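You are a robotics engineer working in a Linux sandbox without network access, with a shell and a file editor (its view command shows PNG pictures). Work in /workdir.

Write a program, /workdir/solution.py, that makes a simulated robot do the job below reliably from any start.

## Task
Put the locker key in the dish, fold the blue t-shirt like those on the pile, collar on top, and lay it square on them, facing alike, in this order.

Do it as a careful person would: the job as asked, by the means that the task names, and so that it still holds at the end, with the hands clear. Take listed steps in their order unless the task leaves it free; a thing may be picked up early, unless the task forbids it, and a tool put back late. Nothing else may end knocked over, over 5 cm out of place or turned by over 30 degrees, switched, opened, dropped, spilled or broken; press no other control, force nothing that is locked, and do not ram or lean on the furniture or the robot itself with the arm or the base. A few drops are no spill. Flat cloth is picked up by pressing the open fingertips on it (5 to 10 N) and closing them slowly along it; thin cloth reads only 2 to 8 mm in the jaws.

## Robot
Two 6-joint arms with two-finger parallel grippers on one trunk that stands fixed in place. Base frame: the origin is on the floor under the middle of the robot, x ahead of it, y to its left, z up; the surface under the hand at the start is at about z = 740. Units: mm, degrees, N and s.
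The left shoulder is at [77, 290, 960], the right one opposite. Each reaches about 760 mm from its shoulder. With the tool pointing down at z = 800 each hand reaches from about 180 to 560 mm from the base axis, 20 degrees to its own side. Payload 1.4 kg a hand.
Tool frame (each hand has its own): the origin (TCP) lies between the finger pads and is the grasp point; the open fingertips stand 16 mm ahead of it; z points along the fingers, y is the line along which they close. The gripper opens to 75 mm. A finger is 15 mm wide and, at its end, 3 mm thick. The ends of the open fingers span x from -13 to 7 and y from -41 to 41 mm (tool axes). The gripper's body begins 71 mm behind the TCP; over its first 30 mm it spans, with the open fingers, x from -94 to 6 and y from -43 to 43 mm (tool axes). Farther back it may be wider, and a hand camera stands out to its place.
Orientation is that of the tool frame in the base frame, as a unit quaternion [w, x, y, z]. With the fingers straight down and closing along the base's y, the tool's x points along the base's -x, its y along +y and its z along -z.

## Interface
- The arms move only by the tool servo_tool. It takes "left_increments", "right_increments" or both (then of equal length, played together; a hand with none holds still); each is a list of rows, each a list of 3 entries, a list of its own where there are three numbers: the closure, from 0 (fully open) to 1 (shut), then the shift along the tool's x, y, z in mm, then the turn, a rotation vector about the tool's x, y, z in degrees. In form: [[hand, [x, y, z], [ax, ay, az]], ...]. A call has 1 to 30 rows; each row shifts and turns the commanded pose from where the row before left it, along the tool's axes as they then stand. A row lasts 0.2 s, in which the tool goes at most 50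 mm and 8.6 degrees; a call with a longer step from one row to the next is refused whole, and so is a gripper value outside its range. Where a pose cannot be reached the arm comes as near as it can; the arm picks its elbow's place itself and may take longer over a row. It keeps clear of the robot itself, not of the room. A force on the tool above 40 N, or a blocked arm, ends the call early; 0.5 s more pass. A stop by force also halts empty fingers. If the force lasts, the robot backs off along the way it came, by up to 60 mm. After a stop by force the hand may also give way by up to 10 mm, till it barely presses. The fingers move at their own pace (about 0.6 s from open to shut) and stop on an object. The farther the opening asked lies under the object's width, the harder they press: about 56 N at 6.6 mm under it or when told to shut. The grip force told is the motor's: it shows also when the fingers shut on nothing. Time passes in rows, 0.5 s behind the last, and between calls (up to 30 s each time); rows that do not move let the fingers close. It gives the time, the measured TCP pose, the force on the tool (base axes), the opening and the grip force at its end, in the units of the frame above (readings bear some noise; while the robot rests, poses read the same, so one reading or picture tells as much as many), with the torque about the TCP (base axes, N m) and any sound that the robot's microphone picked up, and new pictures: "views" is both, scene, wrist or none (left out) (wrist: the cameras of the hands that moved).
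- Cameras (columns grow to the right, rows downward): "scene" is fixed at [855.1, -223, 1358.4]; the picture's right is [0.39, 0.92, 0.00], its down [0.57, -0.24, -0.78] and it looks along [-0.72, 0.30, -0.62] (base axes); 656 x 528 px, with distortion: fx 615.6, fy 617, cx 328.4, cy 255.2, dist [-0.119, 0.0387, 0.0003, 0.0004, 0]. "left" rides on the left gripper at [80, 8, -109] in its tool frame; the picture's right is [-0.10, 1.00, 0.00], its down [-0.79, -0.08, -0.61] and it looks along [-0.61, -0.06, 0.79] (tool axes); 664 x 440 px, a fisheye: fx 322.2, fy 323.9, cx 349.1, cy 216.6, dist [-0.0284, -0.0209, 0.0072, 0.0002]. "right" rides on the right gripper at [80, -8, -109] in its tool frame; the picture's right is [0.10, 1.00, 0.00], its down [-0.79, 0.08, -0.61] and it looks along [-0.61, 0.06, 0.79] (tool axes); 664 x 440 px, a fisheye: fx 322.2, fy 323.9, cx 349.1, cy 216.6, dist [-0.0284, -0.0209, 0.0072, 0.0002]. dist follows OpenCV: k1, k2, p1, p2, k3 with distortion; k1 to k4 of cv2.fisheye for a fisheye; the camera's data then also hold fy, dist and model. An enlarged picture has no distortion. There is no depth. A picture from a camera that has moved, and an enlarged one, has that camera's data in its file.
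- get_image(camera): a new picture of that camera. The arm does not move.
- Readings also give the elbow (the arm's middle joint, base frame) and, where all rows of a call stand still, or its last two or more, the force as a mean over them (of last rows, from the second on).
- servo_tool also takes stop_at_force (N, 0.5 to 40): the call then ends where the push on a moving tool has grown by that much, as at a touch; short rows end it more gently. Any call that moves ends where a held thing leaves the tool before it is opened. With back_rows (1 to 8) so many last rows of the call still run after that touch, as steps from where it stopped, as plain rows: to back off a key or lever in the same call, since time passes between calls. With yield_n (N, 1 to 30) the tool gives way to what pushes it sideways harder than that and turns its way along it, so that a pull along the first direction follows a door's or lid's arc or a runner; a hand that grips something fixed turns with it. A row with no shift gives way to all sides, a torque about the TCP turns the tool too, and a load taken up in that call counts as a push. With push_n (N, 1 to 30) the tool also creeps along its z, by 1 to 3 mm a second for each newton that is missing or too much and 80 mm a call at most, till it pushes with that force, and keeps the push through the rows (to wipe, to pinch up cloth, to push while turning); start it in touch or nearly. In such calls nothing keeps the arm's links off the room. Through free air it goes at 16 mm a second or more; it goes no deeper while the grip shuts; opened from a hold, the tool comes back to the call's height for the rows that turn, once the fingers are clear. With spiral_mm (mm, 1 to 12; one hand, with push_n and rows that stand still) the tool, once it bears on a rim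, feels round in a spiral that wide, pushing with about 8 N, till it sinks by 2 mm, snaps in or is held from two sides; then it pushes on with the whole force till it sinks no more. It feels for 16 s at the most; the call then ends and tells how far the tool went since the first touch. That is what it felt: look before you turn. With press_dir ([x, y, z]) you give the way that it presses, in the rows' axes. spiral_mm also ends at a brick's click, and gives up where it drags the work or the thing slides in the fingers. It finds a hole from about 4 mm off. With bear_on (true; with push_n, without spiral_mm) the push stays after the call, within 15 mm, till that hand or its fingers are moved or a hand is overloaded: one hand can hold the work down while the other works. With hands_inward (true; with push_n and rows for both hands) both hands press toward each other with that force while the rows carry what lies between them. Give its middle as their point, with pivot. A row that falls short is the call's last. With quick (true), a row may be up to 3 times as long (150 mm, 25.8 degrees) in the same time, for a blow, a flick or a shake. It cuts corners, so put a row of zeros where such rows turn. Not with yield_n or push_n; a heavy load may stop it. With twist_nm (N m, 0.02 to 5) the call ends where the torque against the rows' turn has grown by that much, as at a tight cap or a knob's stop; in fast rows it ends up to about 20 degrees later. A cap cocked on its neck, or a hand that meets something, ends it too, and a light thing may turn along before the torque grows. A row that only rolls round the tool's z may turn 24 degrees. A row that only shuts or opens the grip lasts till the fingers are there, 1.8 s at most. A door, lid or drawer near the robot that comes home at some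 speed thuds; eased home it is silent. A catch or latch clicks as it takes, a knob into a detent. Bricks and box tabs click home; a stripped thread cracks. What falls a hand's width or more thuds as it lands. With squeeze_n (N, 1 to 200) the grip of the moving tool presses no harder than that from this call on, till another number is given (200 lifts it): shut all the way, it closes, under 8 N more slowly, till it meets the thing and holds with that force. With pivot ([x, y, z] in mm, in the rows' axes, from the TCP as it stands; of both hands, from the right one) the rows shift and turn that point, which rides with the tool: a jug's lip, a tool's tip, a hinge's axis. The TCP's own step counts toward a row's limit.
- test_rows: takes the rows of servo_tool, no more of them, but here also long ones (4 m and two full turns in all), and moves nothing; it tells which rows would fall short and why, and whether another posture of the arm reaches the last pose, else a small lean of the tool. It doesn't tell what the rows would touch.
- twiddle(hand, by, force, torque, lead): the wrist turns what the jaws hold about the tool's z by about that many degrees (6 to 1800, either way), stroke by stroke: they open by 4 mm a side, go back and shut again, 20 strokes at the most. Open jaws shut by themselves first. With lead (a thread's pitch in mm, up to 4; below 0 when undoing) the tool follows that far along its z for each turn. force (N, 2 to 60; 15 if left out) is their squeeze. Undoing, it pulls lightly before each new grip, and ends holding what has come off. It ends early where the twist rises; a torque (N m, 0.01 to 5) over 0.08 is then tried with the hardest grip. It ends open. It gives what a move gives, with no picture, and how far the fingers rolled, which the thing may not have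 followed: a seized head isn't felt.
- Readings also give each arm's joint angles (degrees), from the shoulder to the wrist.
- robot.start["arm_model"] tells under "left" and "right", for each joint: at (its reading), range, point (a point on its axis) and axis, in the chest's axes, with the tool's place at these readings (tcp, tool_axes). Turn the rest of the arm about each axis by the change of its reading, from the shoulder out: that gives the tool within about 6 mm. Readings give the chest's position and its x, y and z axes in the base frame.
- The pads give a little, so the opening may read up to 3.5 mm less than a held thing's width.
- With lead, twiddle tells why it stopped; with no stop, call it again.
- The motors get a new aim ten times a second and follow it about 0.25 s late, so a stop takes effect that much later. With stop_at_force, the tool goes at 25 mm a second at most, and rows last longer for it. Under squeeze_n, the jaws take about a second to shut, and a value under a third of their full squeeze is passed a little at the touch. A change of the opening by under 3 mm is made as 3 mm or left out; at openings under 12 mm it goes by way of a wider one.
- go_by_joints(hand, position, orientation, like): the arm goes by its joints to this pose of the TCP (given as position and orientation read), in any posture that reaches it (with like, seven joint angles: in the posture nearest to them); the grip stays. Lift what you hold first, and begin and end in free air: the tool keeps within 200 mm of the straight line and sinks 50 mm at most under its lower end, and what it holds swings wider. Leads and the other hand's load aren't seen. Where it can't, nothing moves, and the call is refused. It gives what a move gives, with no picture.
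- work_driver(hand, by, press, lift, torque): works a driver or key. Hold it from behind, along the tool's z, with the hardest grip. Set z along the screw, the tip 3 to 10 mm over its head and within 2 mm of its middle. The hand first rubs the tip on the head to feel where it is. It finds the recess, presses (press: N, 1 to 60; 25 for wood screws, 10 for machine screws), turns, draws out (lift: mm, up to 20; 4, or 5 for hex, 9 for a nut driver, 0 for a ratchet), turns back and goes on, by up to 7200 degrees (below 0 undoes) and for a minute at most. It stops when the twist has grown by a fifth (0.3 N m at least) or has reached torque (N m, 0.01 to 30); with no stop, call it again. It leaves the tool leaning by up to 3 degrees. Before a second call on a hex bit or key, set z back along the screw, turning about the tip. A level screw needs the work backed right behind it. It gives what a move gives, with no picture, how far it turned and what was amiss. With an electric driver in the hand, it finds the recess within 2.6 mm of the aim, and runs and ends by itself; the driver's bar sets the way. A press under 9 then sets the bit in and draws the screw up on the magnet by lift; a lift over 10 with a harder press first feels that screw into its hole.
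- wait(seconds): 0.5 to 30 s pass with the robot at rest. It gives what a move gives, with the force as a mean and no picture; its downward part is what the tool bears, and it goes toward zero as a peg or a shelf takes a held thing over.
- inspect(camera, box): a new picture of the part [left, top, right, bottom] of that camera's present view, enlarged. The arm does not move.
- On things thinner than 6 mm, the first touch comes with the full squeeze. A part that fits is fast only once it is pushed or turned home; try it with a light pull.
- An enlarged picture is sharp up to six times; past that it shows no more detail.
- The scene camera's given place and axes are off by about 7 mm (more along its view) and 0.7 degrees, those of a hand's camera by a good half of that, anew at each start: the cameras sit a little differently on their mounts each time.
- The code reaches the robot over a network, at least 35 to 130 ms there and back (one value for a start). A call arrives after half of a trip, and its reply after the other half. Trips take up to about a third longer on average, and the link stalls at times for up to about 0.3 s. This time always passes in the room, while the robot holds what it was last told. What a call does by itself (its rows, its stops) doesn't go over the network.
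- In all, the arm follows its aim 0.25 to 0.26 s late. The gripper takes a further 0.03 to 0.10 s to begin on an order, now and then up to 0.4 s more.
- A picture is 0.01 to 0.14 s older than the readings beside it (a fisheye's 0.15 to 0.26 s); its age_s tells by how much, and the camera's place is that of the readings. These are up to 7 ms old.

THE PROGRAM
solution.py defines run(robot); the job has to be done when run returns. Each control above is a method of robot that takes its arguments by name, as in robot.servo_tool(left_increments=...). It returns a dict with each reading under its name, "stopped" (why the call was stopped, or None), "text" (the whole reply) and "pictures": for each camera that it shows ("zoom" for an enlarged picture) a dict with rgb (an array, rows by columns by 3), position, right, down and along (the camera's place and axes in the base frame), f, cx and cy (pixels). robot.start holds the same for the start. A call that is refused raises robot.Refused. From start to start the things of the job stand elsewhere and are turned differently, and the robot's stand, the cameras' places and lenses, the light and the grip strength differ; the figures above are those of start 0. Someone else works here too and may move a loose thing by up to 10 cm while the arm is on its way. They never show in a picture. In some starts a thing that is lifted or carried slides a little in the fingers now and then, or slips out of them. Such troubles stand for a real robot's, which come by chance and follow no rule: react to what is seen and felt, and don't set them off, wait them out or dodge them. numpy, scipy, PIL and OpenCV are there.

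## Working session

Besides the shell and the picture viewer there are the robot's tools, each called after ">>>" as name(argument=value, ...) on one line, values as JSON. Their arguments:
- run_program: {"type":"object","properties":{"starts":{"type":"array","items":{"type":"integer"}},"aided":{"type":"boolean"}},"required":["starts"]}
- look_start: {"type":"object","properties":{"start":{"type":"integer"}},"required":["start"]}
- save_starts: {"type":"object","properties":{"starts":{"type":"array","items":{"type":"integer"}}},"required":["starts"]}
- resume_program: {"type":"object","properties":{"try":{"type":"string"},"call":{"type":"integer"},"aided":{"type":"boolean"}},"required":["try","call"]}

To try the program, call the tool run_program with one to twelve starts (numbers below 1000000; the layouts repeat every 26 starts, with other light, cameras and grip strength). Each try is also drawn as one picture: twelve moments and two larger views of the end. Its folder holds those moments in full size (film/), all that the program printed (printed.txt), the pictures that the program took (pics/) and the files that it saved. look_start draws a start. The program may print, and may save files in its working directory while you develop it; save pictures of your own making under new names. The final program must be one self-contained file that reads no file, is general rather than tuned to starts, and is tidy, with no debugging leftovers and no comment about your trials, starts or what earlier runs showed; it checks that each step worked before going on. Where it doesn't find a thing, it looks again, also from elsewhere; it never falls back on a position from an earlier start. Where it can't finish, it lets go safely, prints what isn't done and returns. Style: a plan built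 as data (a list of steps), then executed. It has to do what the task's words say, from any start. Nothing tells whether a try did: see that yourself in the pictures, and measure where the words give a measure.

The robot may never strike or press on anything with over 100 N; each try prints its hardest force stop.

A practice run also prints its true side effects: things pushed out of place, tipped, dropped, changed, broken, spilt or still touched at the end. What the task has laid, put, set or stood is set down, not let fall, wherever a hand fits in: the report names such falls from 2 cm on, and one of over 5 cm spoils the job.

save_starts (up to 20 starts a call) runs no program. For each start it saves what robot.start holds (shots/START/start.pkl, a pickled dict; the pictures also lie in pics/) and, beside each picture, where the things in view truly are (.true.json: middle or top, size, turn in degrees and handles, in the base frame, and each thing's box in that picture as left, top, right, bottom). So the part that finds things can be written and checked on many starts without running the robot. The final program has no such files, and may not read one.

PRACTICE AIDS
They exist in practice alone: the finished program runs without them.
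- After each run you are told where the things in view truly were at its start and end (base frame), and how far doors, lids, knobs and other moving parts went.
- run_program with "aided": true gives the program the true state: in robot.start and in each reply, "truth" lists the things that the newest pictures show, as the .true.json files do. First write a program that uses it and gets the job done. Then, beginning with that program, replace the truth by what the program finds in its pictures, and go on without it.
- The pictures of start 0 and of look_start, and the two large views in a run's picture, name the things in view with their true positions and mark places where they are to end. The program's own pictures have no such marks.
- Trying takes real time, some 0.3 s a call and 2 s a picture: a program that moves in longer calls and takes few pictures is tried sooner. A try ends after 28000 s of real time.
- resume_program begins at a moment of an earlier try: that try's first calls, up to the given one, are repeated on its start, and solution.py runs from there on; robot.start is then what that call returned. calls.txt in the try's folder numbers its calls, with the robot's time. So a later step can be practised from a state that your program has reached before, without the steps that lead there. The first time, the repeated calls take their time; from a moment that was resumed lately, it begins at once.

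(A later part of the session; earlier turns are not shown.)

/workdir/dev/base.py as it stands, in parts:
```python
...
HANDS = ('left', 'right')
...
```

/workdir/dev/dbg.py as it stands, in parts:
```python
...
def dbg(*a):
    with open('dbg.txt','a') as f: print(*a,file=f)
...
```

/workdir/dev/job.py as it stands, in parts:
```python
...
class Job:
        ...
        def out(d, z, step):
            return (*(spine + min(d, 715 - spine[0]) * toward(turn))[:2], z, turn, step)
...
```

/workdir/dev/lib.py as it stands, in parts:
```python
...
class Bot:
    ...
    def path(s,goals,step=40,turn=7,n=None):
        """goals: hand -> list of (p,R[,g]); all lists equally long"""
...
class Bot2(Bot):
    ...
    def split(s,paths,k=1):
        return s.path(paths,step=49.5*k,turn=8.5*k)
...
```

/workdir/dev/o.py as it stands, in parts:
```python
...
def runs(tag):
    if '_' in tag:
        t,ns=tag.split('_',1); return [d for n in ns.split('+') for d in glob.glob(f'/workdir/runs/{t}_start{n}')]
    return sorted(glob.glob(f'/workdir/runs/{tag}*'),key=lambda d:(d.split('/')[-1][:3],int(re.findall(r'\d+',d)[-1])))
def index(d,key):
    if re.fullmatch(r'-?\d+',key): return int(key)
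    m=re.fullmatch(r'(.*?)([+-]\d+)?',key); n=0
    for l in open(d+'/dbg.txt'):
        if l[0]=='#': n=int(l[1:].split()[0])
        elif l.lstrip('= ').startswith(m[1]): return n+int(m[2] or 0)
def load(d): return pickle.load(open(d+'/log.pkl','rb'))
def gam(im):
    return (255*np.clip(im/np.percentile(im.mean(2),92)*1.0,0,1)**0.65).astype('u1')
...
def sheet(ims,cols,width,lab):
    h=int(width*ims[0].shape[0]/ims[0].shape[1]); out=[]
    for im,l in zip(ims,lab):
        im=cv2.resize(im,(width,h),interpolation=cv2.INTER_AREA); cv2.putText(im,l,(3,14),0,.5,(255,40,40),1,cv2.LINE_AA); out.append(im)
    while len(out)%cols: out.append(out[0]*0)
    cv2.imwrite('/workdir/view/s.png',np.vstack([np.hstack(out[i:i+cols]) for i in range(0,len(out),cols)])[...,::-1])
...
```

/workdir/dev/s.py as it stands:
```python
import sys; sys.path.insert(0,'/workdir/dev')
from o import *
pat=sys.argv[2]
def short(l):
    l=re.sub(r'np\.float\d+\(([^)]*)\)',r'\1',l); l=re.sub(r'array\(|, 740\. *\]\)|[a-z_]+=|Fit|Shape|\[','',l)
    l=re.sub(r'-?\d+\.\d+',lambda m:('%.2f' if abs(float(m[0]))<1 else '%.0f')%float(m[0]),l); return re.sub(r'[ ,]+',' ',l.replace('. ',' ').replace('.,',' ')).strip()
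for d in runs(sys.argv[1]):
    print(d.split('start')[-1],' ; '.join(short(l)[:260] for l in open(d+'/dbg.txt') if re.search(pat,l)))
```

View /workdir/view/a.png

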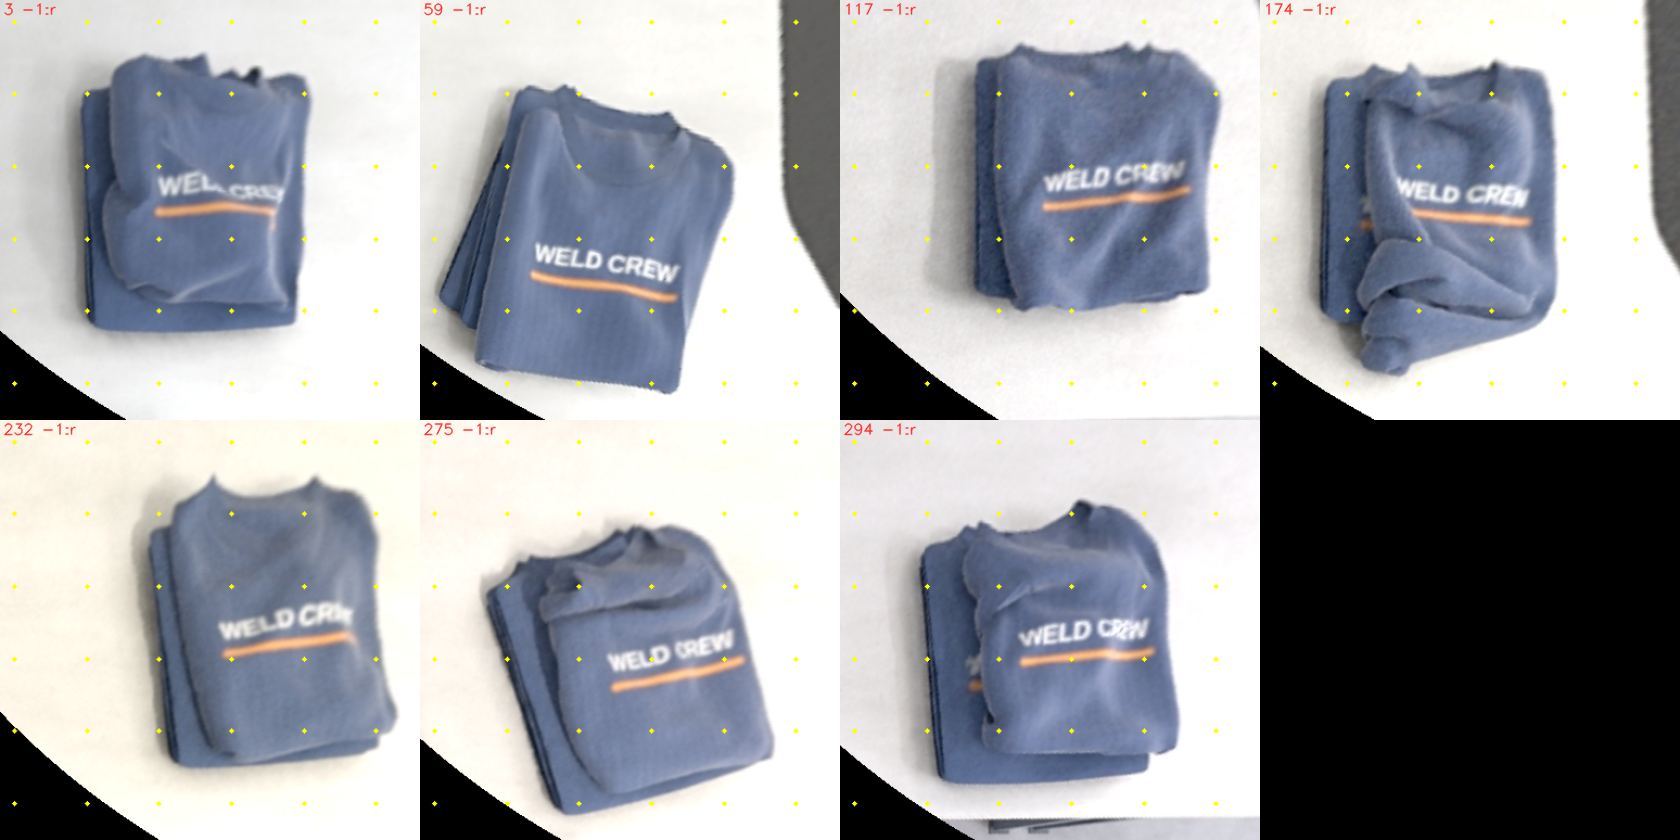

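```bash
cd /workdir; python3 dev/s.py 021 '^(half |choice|flat)'; python3 dev/tr.py 021 hl; python3 dev/o.py 021_26+59+117+146+275+294+89+232 4 480 230,760,-190,450 'half :l'; cp view/s.png view/a.png
```

```text
3 flat (589 121 3 175) {'left': 236 'right': 212} ; choice (93 0) (93 0)] ; half (424 115 -4 175) -5 0.86 104 196 ; choice (-5 14) (-5 28)]
26 flat (606 147 4 156) {'left': 225 'right': 219} ; choice (94 0) (94 0)] ; half (443 119 -3 166) -2 0.86 114 203 ; choice (-2 25) (-2 30)]
59 flat (598 120 2 176) {'left': 236 'right': 222} ; choice (92 0) (92 0)] ; half (447 123 -3 170) -2 0.88 116 211 ; choice (-3 14) (-3 30)]
89 flat (580 131 2 163) {'left': 234 'right': 203} ; choice (92 0) (92 0)] ; half (442 119 -4 166) -5 0.88 124 190 ; choice (-4 25) (-4 26)]
117 flat (609 142 2 157) {'left': 230 'right': 246} ; choice (92 0) (92 0)] ; half (463 111 -5 166) -5 0.75 125 201 ; choice (-5 25) (-5 28)]
146 flat (609 119 2 175) {'left': 235 'right': 222} ; choice (92 0) (92 0)] ; half (453 119 -4 174) -4 0.87 133 201 ; choice (-4 14) (-4 24)]
174 flat (604 127 2 135) {'left': 233 'right': 228} ; choice (92 0) (92 0)] ; half (443 120 -6 169) -6 0.86 122 204 ; choice (-6 14) (-6 24)]
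204 flat (620 119 3 151) {'left': 233 'right': 194} ; choice (93 0) (93 0)] ; half (445 110 -2 172) -3 0.83 109 224 ; choice (-3 25) (-3 32)]
232 flat (597 122 -1 160) {'left': 237 'right': 236} ; choice (89 0) (89 0)] ; half (432 123 -6 171) -4 0.90 110 208 ; choice (-5 25) (-5 28)]
238 flat (631 95 -2 162) {'left': 239 'right': 180} ; choice (88 0) (88 2)] ; half (438 87 -4 174) -5 0.82 127 197 ; choice (-4 14) (-4 18)]
275 flat (617 103 2 174) {'left': 241 'right': 215} ; choice (92 0) (92 0)] ; half (444 113 -5 171) -5 0.89 122 211 ; choice (-5 14) (-5 24)]
294 flat (607 164 3 156) {'left': 217 'right': 234} ; choice (93 0) (93 0)] ; half (443 120 -2 171) -5 0.88 127 194 ; choice (-3 25) (-3 24)]
3 half hem 179,245 156,-181 sleeves 122,-237 130,239 neck 211,-6 box -94,247 -111,-234 144,-248 179,245
3 lay 0 -111,98 -151,-122 148,-131 190,69 | neck 148,-26,64 | top 65
26 half hem 197,251 193,-188 sleeves 109,-270 118,232 neck 211,7 box -110,250 -116,-237 207,-192 200,252
26 lay 0 -184,88 -168,-129 145,-105 131,125 | neck 146,5,45 | top 51
59 half hem 205,256 223,-219 sleeves 55,-255 124,232 neck 223,-2 box -110,241 -109,-243 223,-219 205,256
59 lay 0 -194,118 -173,-124 146,-116 125,138 | neck 147,11,44 | top 42
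89 half hem 208,249 203,-219 sleeves 133,-233 135,241 neck 225,15 box -109,253 -112,-232 203,-219 208,249
89 lay 0 -130,132 -157,-117 160,-118 188,121 | neck 161,13,45 | top 41
117 half hem 137,245 135,-216 sleeves 89,-280 105,239 neck 203,-10 box -131,233 -144,-242 135,-250 137,245
117 lay 0 -182,106 -173,-128 119,-156 136,98 | neck 143,-21,42 | top 51
146 half hem 132,236 168,-185 sleeves 130,-219 120,257 neck 225,21 box -122,253 -115,-225 133,-270 168,241
146 lay 0 -182,85 -157,-119 99,-110 149,125 | neck 145,25,43 | top 65
174 half hem 160,266 209,-208 sleeves 48,-249 128,224 neck 225,-6 box -117,238 -105,-240 209,-208 160,266
174 lay 0 -225,96 -167,-116 154,-112 126,111 | neck 127,8,44 | top 83
204 half hem 244,238 211,-224 sleeves 92,-257 116,219 neck 207,21 box -94,259 -114,-223 211,-226 246,248
204 lay 0 -210,101 -175,-117 120,-114 150,102 | neck 132,26,41 | top 67
232 half hem 190,237 205,-208 sleeves 137,-242 121,253 neck 228,-1 box -100,237 -92,-242 138,-296 189,248
232 lay 0 -142,112 -150,-108 159,-116 187,102 | neck 174,-10,42 | top 51
238 half hem 226,213 182,-155 sleeves 116,-214 125,261 neck 223,32 box -95,262 -122,-186 206,-163 239,244
275 half hem 196,245 182,-221 sleeves 131,-240 131,252 neck 236,-4 box -107,245 -109,-240 127,-284 196,245
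275 lay 0 -146,89 -160,-121 162,-84 137,91 | neck 122,16,73 | top 84
294 half hem 244,185 155,-209 sleeves 56,-241 123,206 neck 221,1 box -90,245 -131,-231 117,-278 247,198
294 lay 0 -139,98 -163,-129 143,-111 151,80 | neck 142,13,42 | top 64
```

View /workdir/view/a.png

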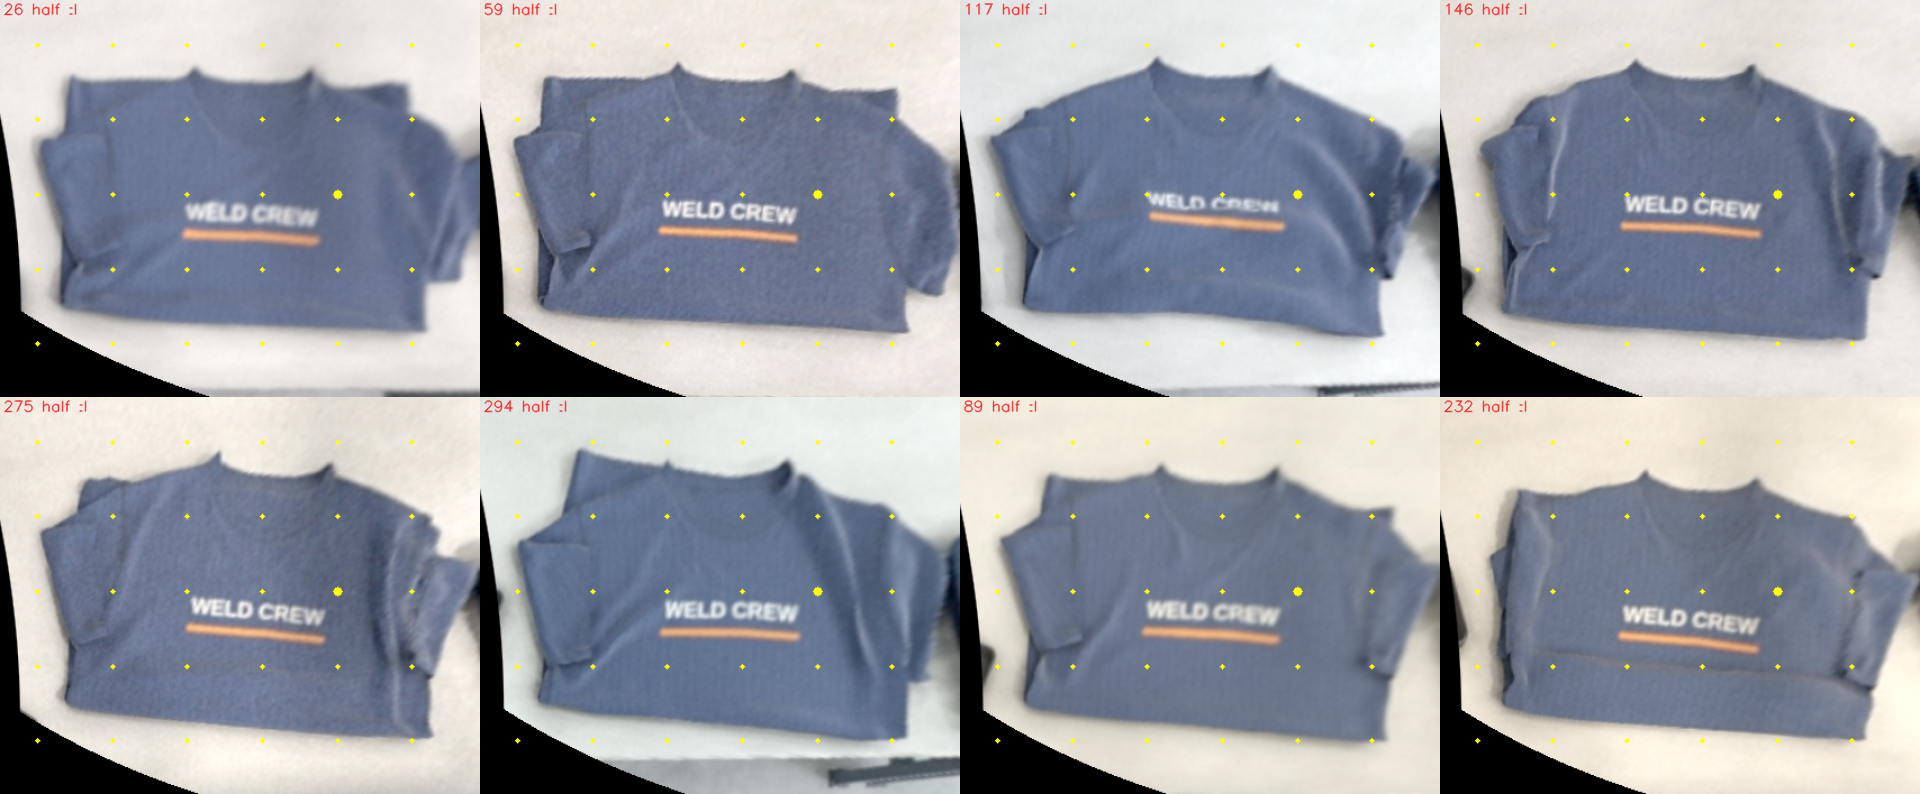

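```bash
cd /workdir; python3 dev/o.py 021 4 440 200,880,-240,480 'flat:l'; cp view/s.png view/a.png
```

```text
(no output)
```

View /workdir/view/a.png

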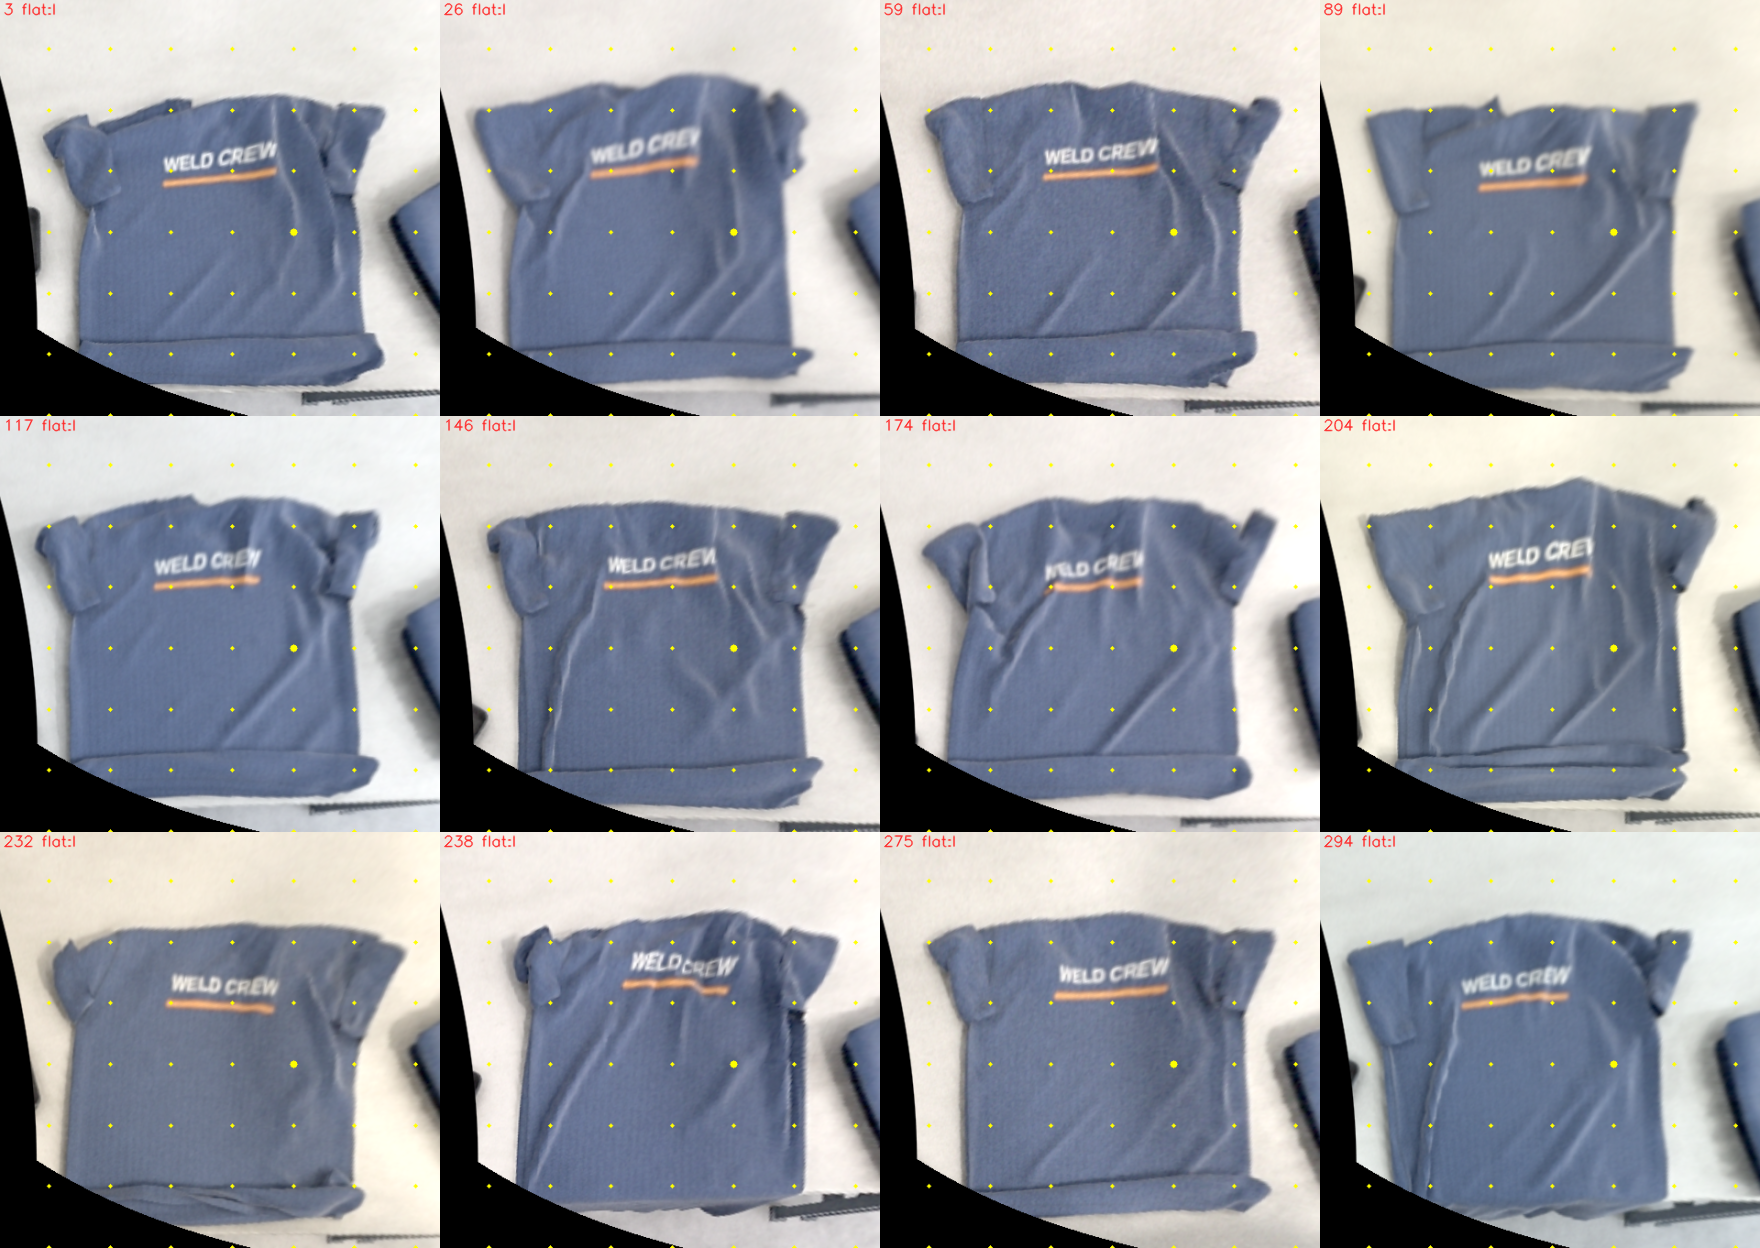

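```bash
cd /workdir; cat > dev/t3.py <<'E'
import sys; sys.path.insert(0,'/workdir/dev')
from o import *
ims=[];lab=[]
for d in runs(sys.argv[1]):
    log=load(d); n=index(d,sys.argv[2])
    if n is None: continue
    ims.append(gam(log[n]['pictures']['scene']['rgb'])[200:,:420]); lab.append(d.split('start')[-1])
sheet(ims,4,480,lab)
E
python3 dev/t3.py 021 'lay '; cp view/s.png view/a.png; cat start0/pics/000_scene.json | head -c 700
```

```text
{"position": [855.1, -223.0, 1358.4], "right": [0.3872, 0.922, 0.0], "down": [0.5725, -0.2404, -0.7839], "along": [-0.7227, 0.3035, -0.6209], "f": 615.6, "cx": 328.4, "cy": 255.2, "fy": 617.0, "dist": [-0.119, 0.0387, 0.0003, 0.0004, 0], "model": "radial", "age_s": 0.079}
```

View /workdir/view/a.png

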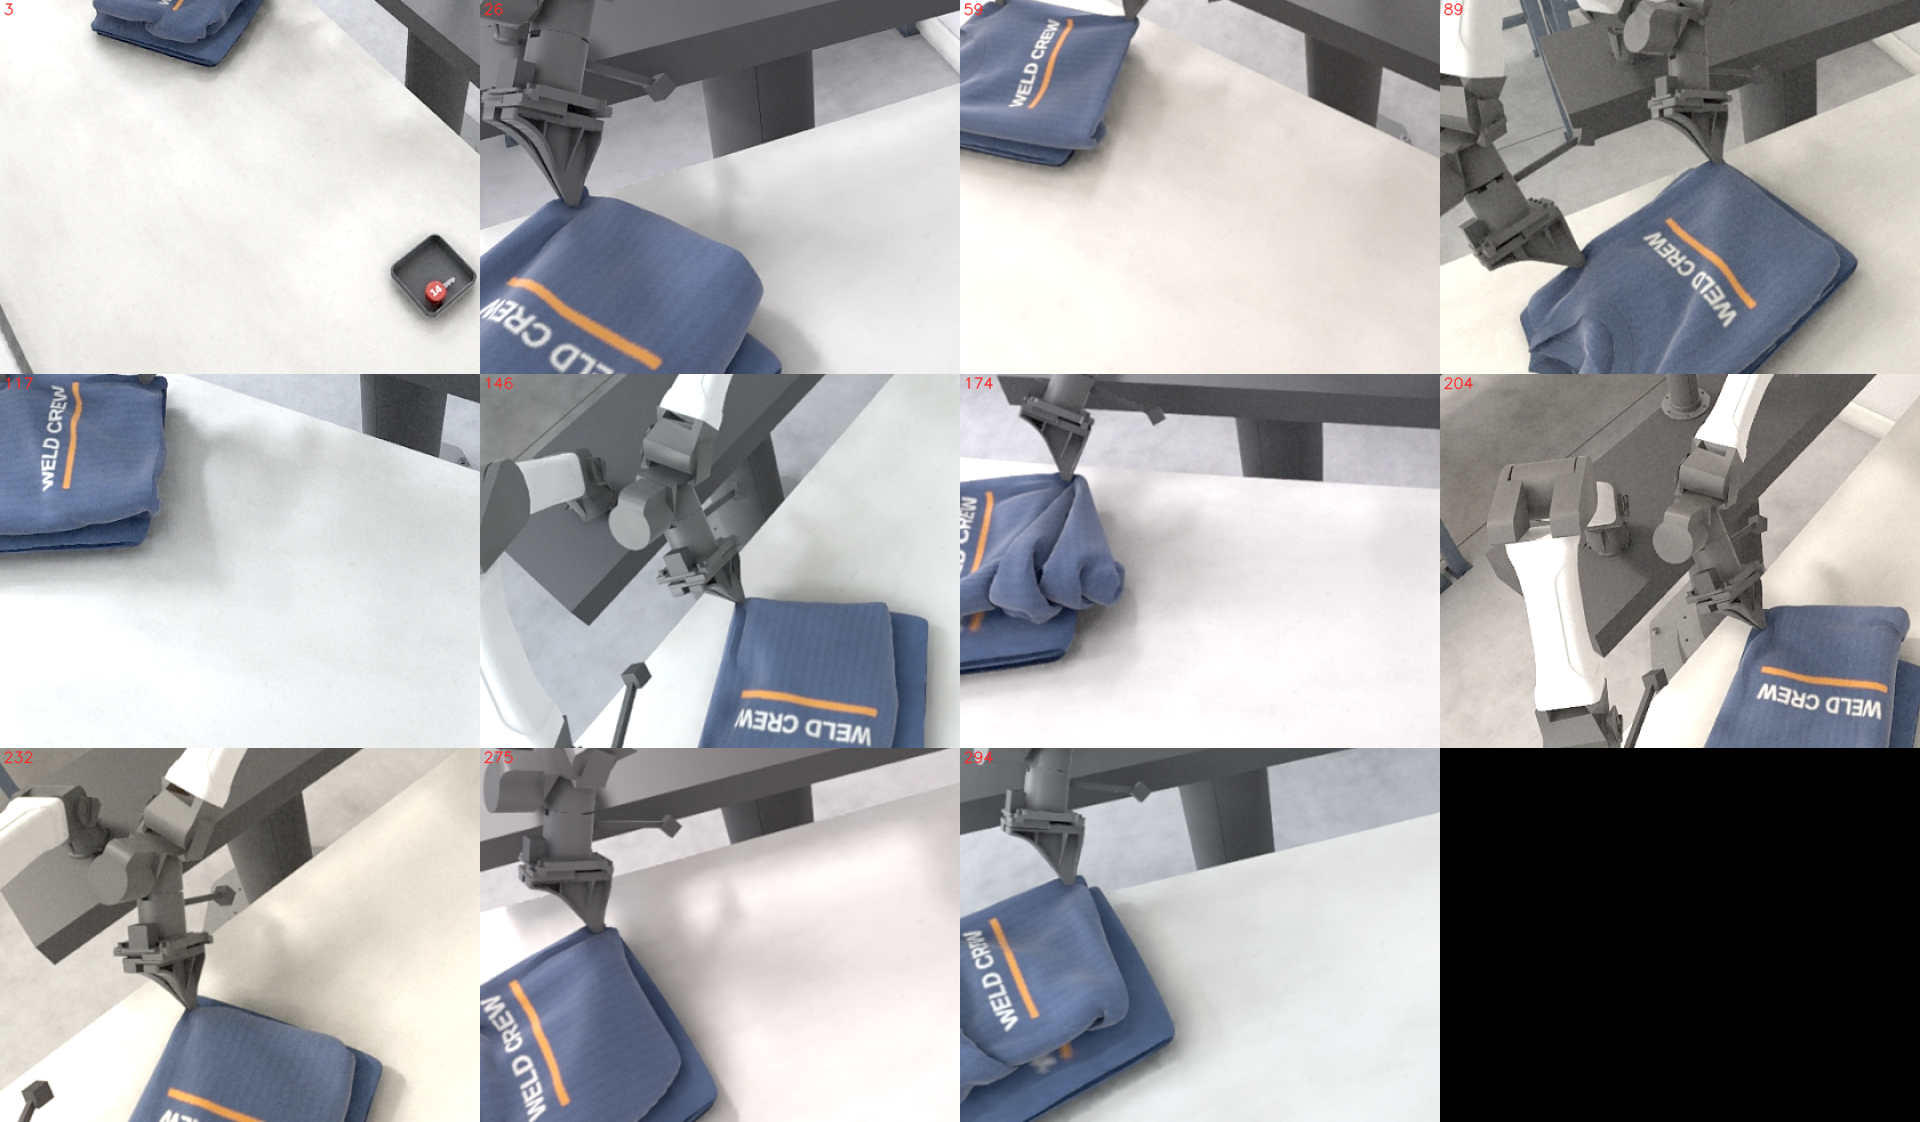

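```bash
cd /workdir; cat > dev/t4.py <<'E'
import sys; sys.path.insert(0,'/workdir/dev')
from o import *
for d in runs(sys.argv[1]):
    log=load(d); out=[]; step=''
    for l in open(d+'/dbg.txt'):
        if l.startswith('=='): step=l.split()[1]; out.append('| '+step[:9]) if step in('spread','fold_in_half','fold_onto_pile') else 0
        if l[0]=='#' and step in('spread','fold_in_half','fold_onto_pile'):
            r=log[int(l[1:].split()[0])]; g=[r[h+'_finger_gap'] for h in HANDS]
            if max(g)<12: out.append('%.1f/%.1f'%tuple(g))
    print(d.split('start')[-1],' '.join(out))
E
python3 dev/t4.py 021
```

```text
3 | spread 3.6/2.7 3.6/2.7 3.6/2.4 3.6/2.4 | fold_in_h 3.3/5.7 3.3/3.3 3.3/3.0 3.3/3.0 3.3/3.0 3.0/3.0 3.0/2.7 | fold_onto 2.1/7.5 1.8/4.5 1.8/4.2 1.8/4.2
26 | spread 3.4/3.4 3.4/3.2 3.4/3.1 3.4/3.1 | fold_in_h 3.2/5.4 3.2/4.9 3.1/3.1 2.9/3.1 2.7/3.1 2.5/2.9 2.5/2.5 | fold_onto 6.5/4.5 3.4/4.1 3.4/4.1 3.1/4.0
59 | spread 3.5/2.5 3.5/2.5 3.2/2.3 3.2/2.3 | fold_in_h 4.6/3.7 4.6/3.7 4.1/3.5 4.1/3.2 2.8/3.2 2.8/3.2 2.5/3.0 | fold_onto 4.6/4.1 4.4/3.9 3.9/3.7 3.5/3.7
89 | spread 3.4/3.1 3.4/3.1 3.4/2.6 3.4/2.6 | fold_in_h 4.4/3.4 4.2/3.4 3.9/2.9 3.9/2.9 3.9/2.6 3.9/2.6 3.6/2.6 | fold_onto 6.8/4.7 4.2/4.4 3.9/4.4 3.4/3.9
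117 | spread 2.2/2.8 2.2/2.5 2.2/2.5 2.2/2.5 | fold_in_h 4.7/4.7 2.5/4.3 2.5/4.0 2.5/4.0 2.2/3.7 2.2/3.4 2.2/3.4 | fold_onto 4.7/5.3 4.3/4.3 4.3/4.0 4.0/4.0
146 | spread 4.8/2.6 4.5/2.6 4.5/2.2 4.5/2.2 | fold_in_h 3.2/2.6 3.2/2.6 3.2/2.6 2.9/2.6 2.9/2.6 2.9/2.6 2.6/2.6 | fold_onto 2.2/2.9 1.9/2.9 1.9/2.6 1.9/2.6
174 | spread 3.3/3.4 3.3/3.4 3.3/3.2 3.3/3.2 | fold_in_h 3.5/4.0 3.2/3.8 3.1/3.5 3.1/3.4 3.1/3.3 3.1/3.3 3.0/2.9 | fold_onto 3.7/3.4 3.5/3.4 3.5/3.3 3.4/3.3
204 | spread 3.1/2.5 2.9/2.1 3.1/2.1 3.1/2.1 | fold_in_h 5.2/2.9 4.9/2.8 2.9/2.7 2.9/2.7 2.8/2.4 2.7/2.2 2.5/2.1 | fold_onto 7.3/2.9 6.7/2.8 6.4/2.8 3.6/2.7
232 | spread 3.1/2.7 2.7/2.7 2.7/2.7 2.7/2.7 | fold_in_h 3.1/3.1 3.1/3.1 3.1/3.1 3.1/3.1 2.7/2.7 2.7/2.7 2.7/2.7 | fold_onto 2.3/3.9 2.3/3.5 2.3/3.5 2.0/3.5
238 | spread 2.0/4.3 1.6/4.3 2.0/2.3 2.0/2.3 | fold_in_h 3.1/3.5 3.1/3.5 2.7/2.3 2.7/2.3 2.7/2.3 2.7/2.3 2.7/2.3 | fold_onto 0.0/7.0
275 | spread 2.2/2.9 2.1/2.5 2.0/2.3 2.0/2.3 | fold_in_h 2.0/7.5 2.1/3.1 2.0/3.0 2.0/3.0 2.0/2.9 2.0/2.9 2.0/2.9 | fold_onto 2.2/6.8 2.2/6.0 2.2/4.9 2.2/4.5
294 | spread 3.7/2.4 3.6/2.3 3.6/2.0 3.6/2.0 | fold_in_h 3.1/3.2 2.9/3.1 2.6/2.8 2.5/2.7 2.4/2.5 2.4/2.3 2.3/2.2 | fold_onto 4.4/8.7 4.2/4.9 4.1/4.7 4.0/4.4
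```

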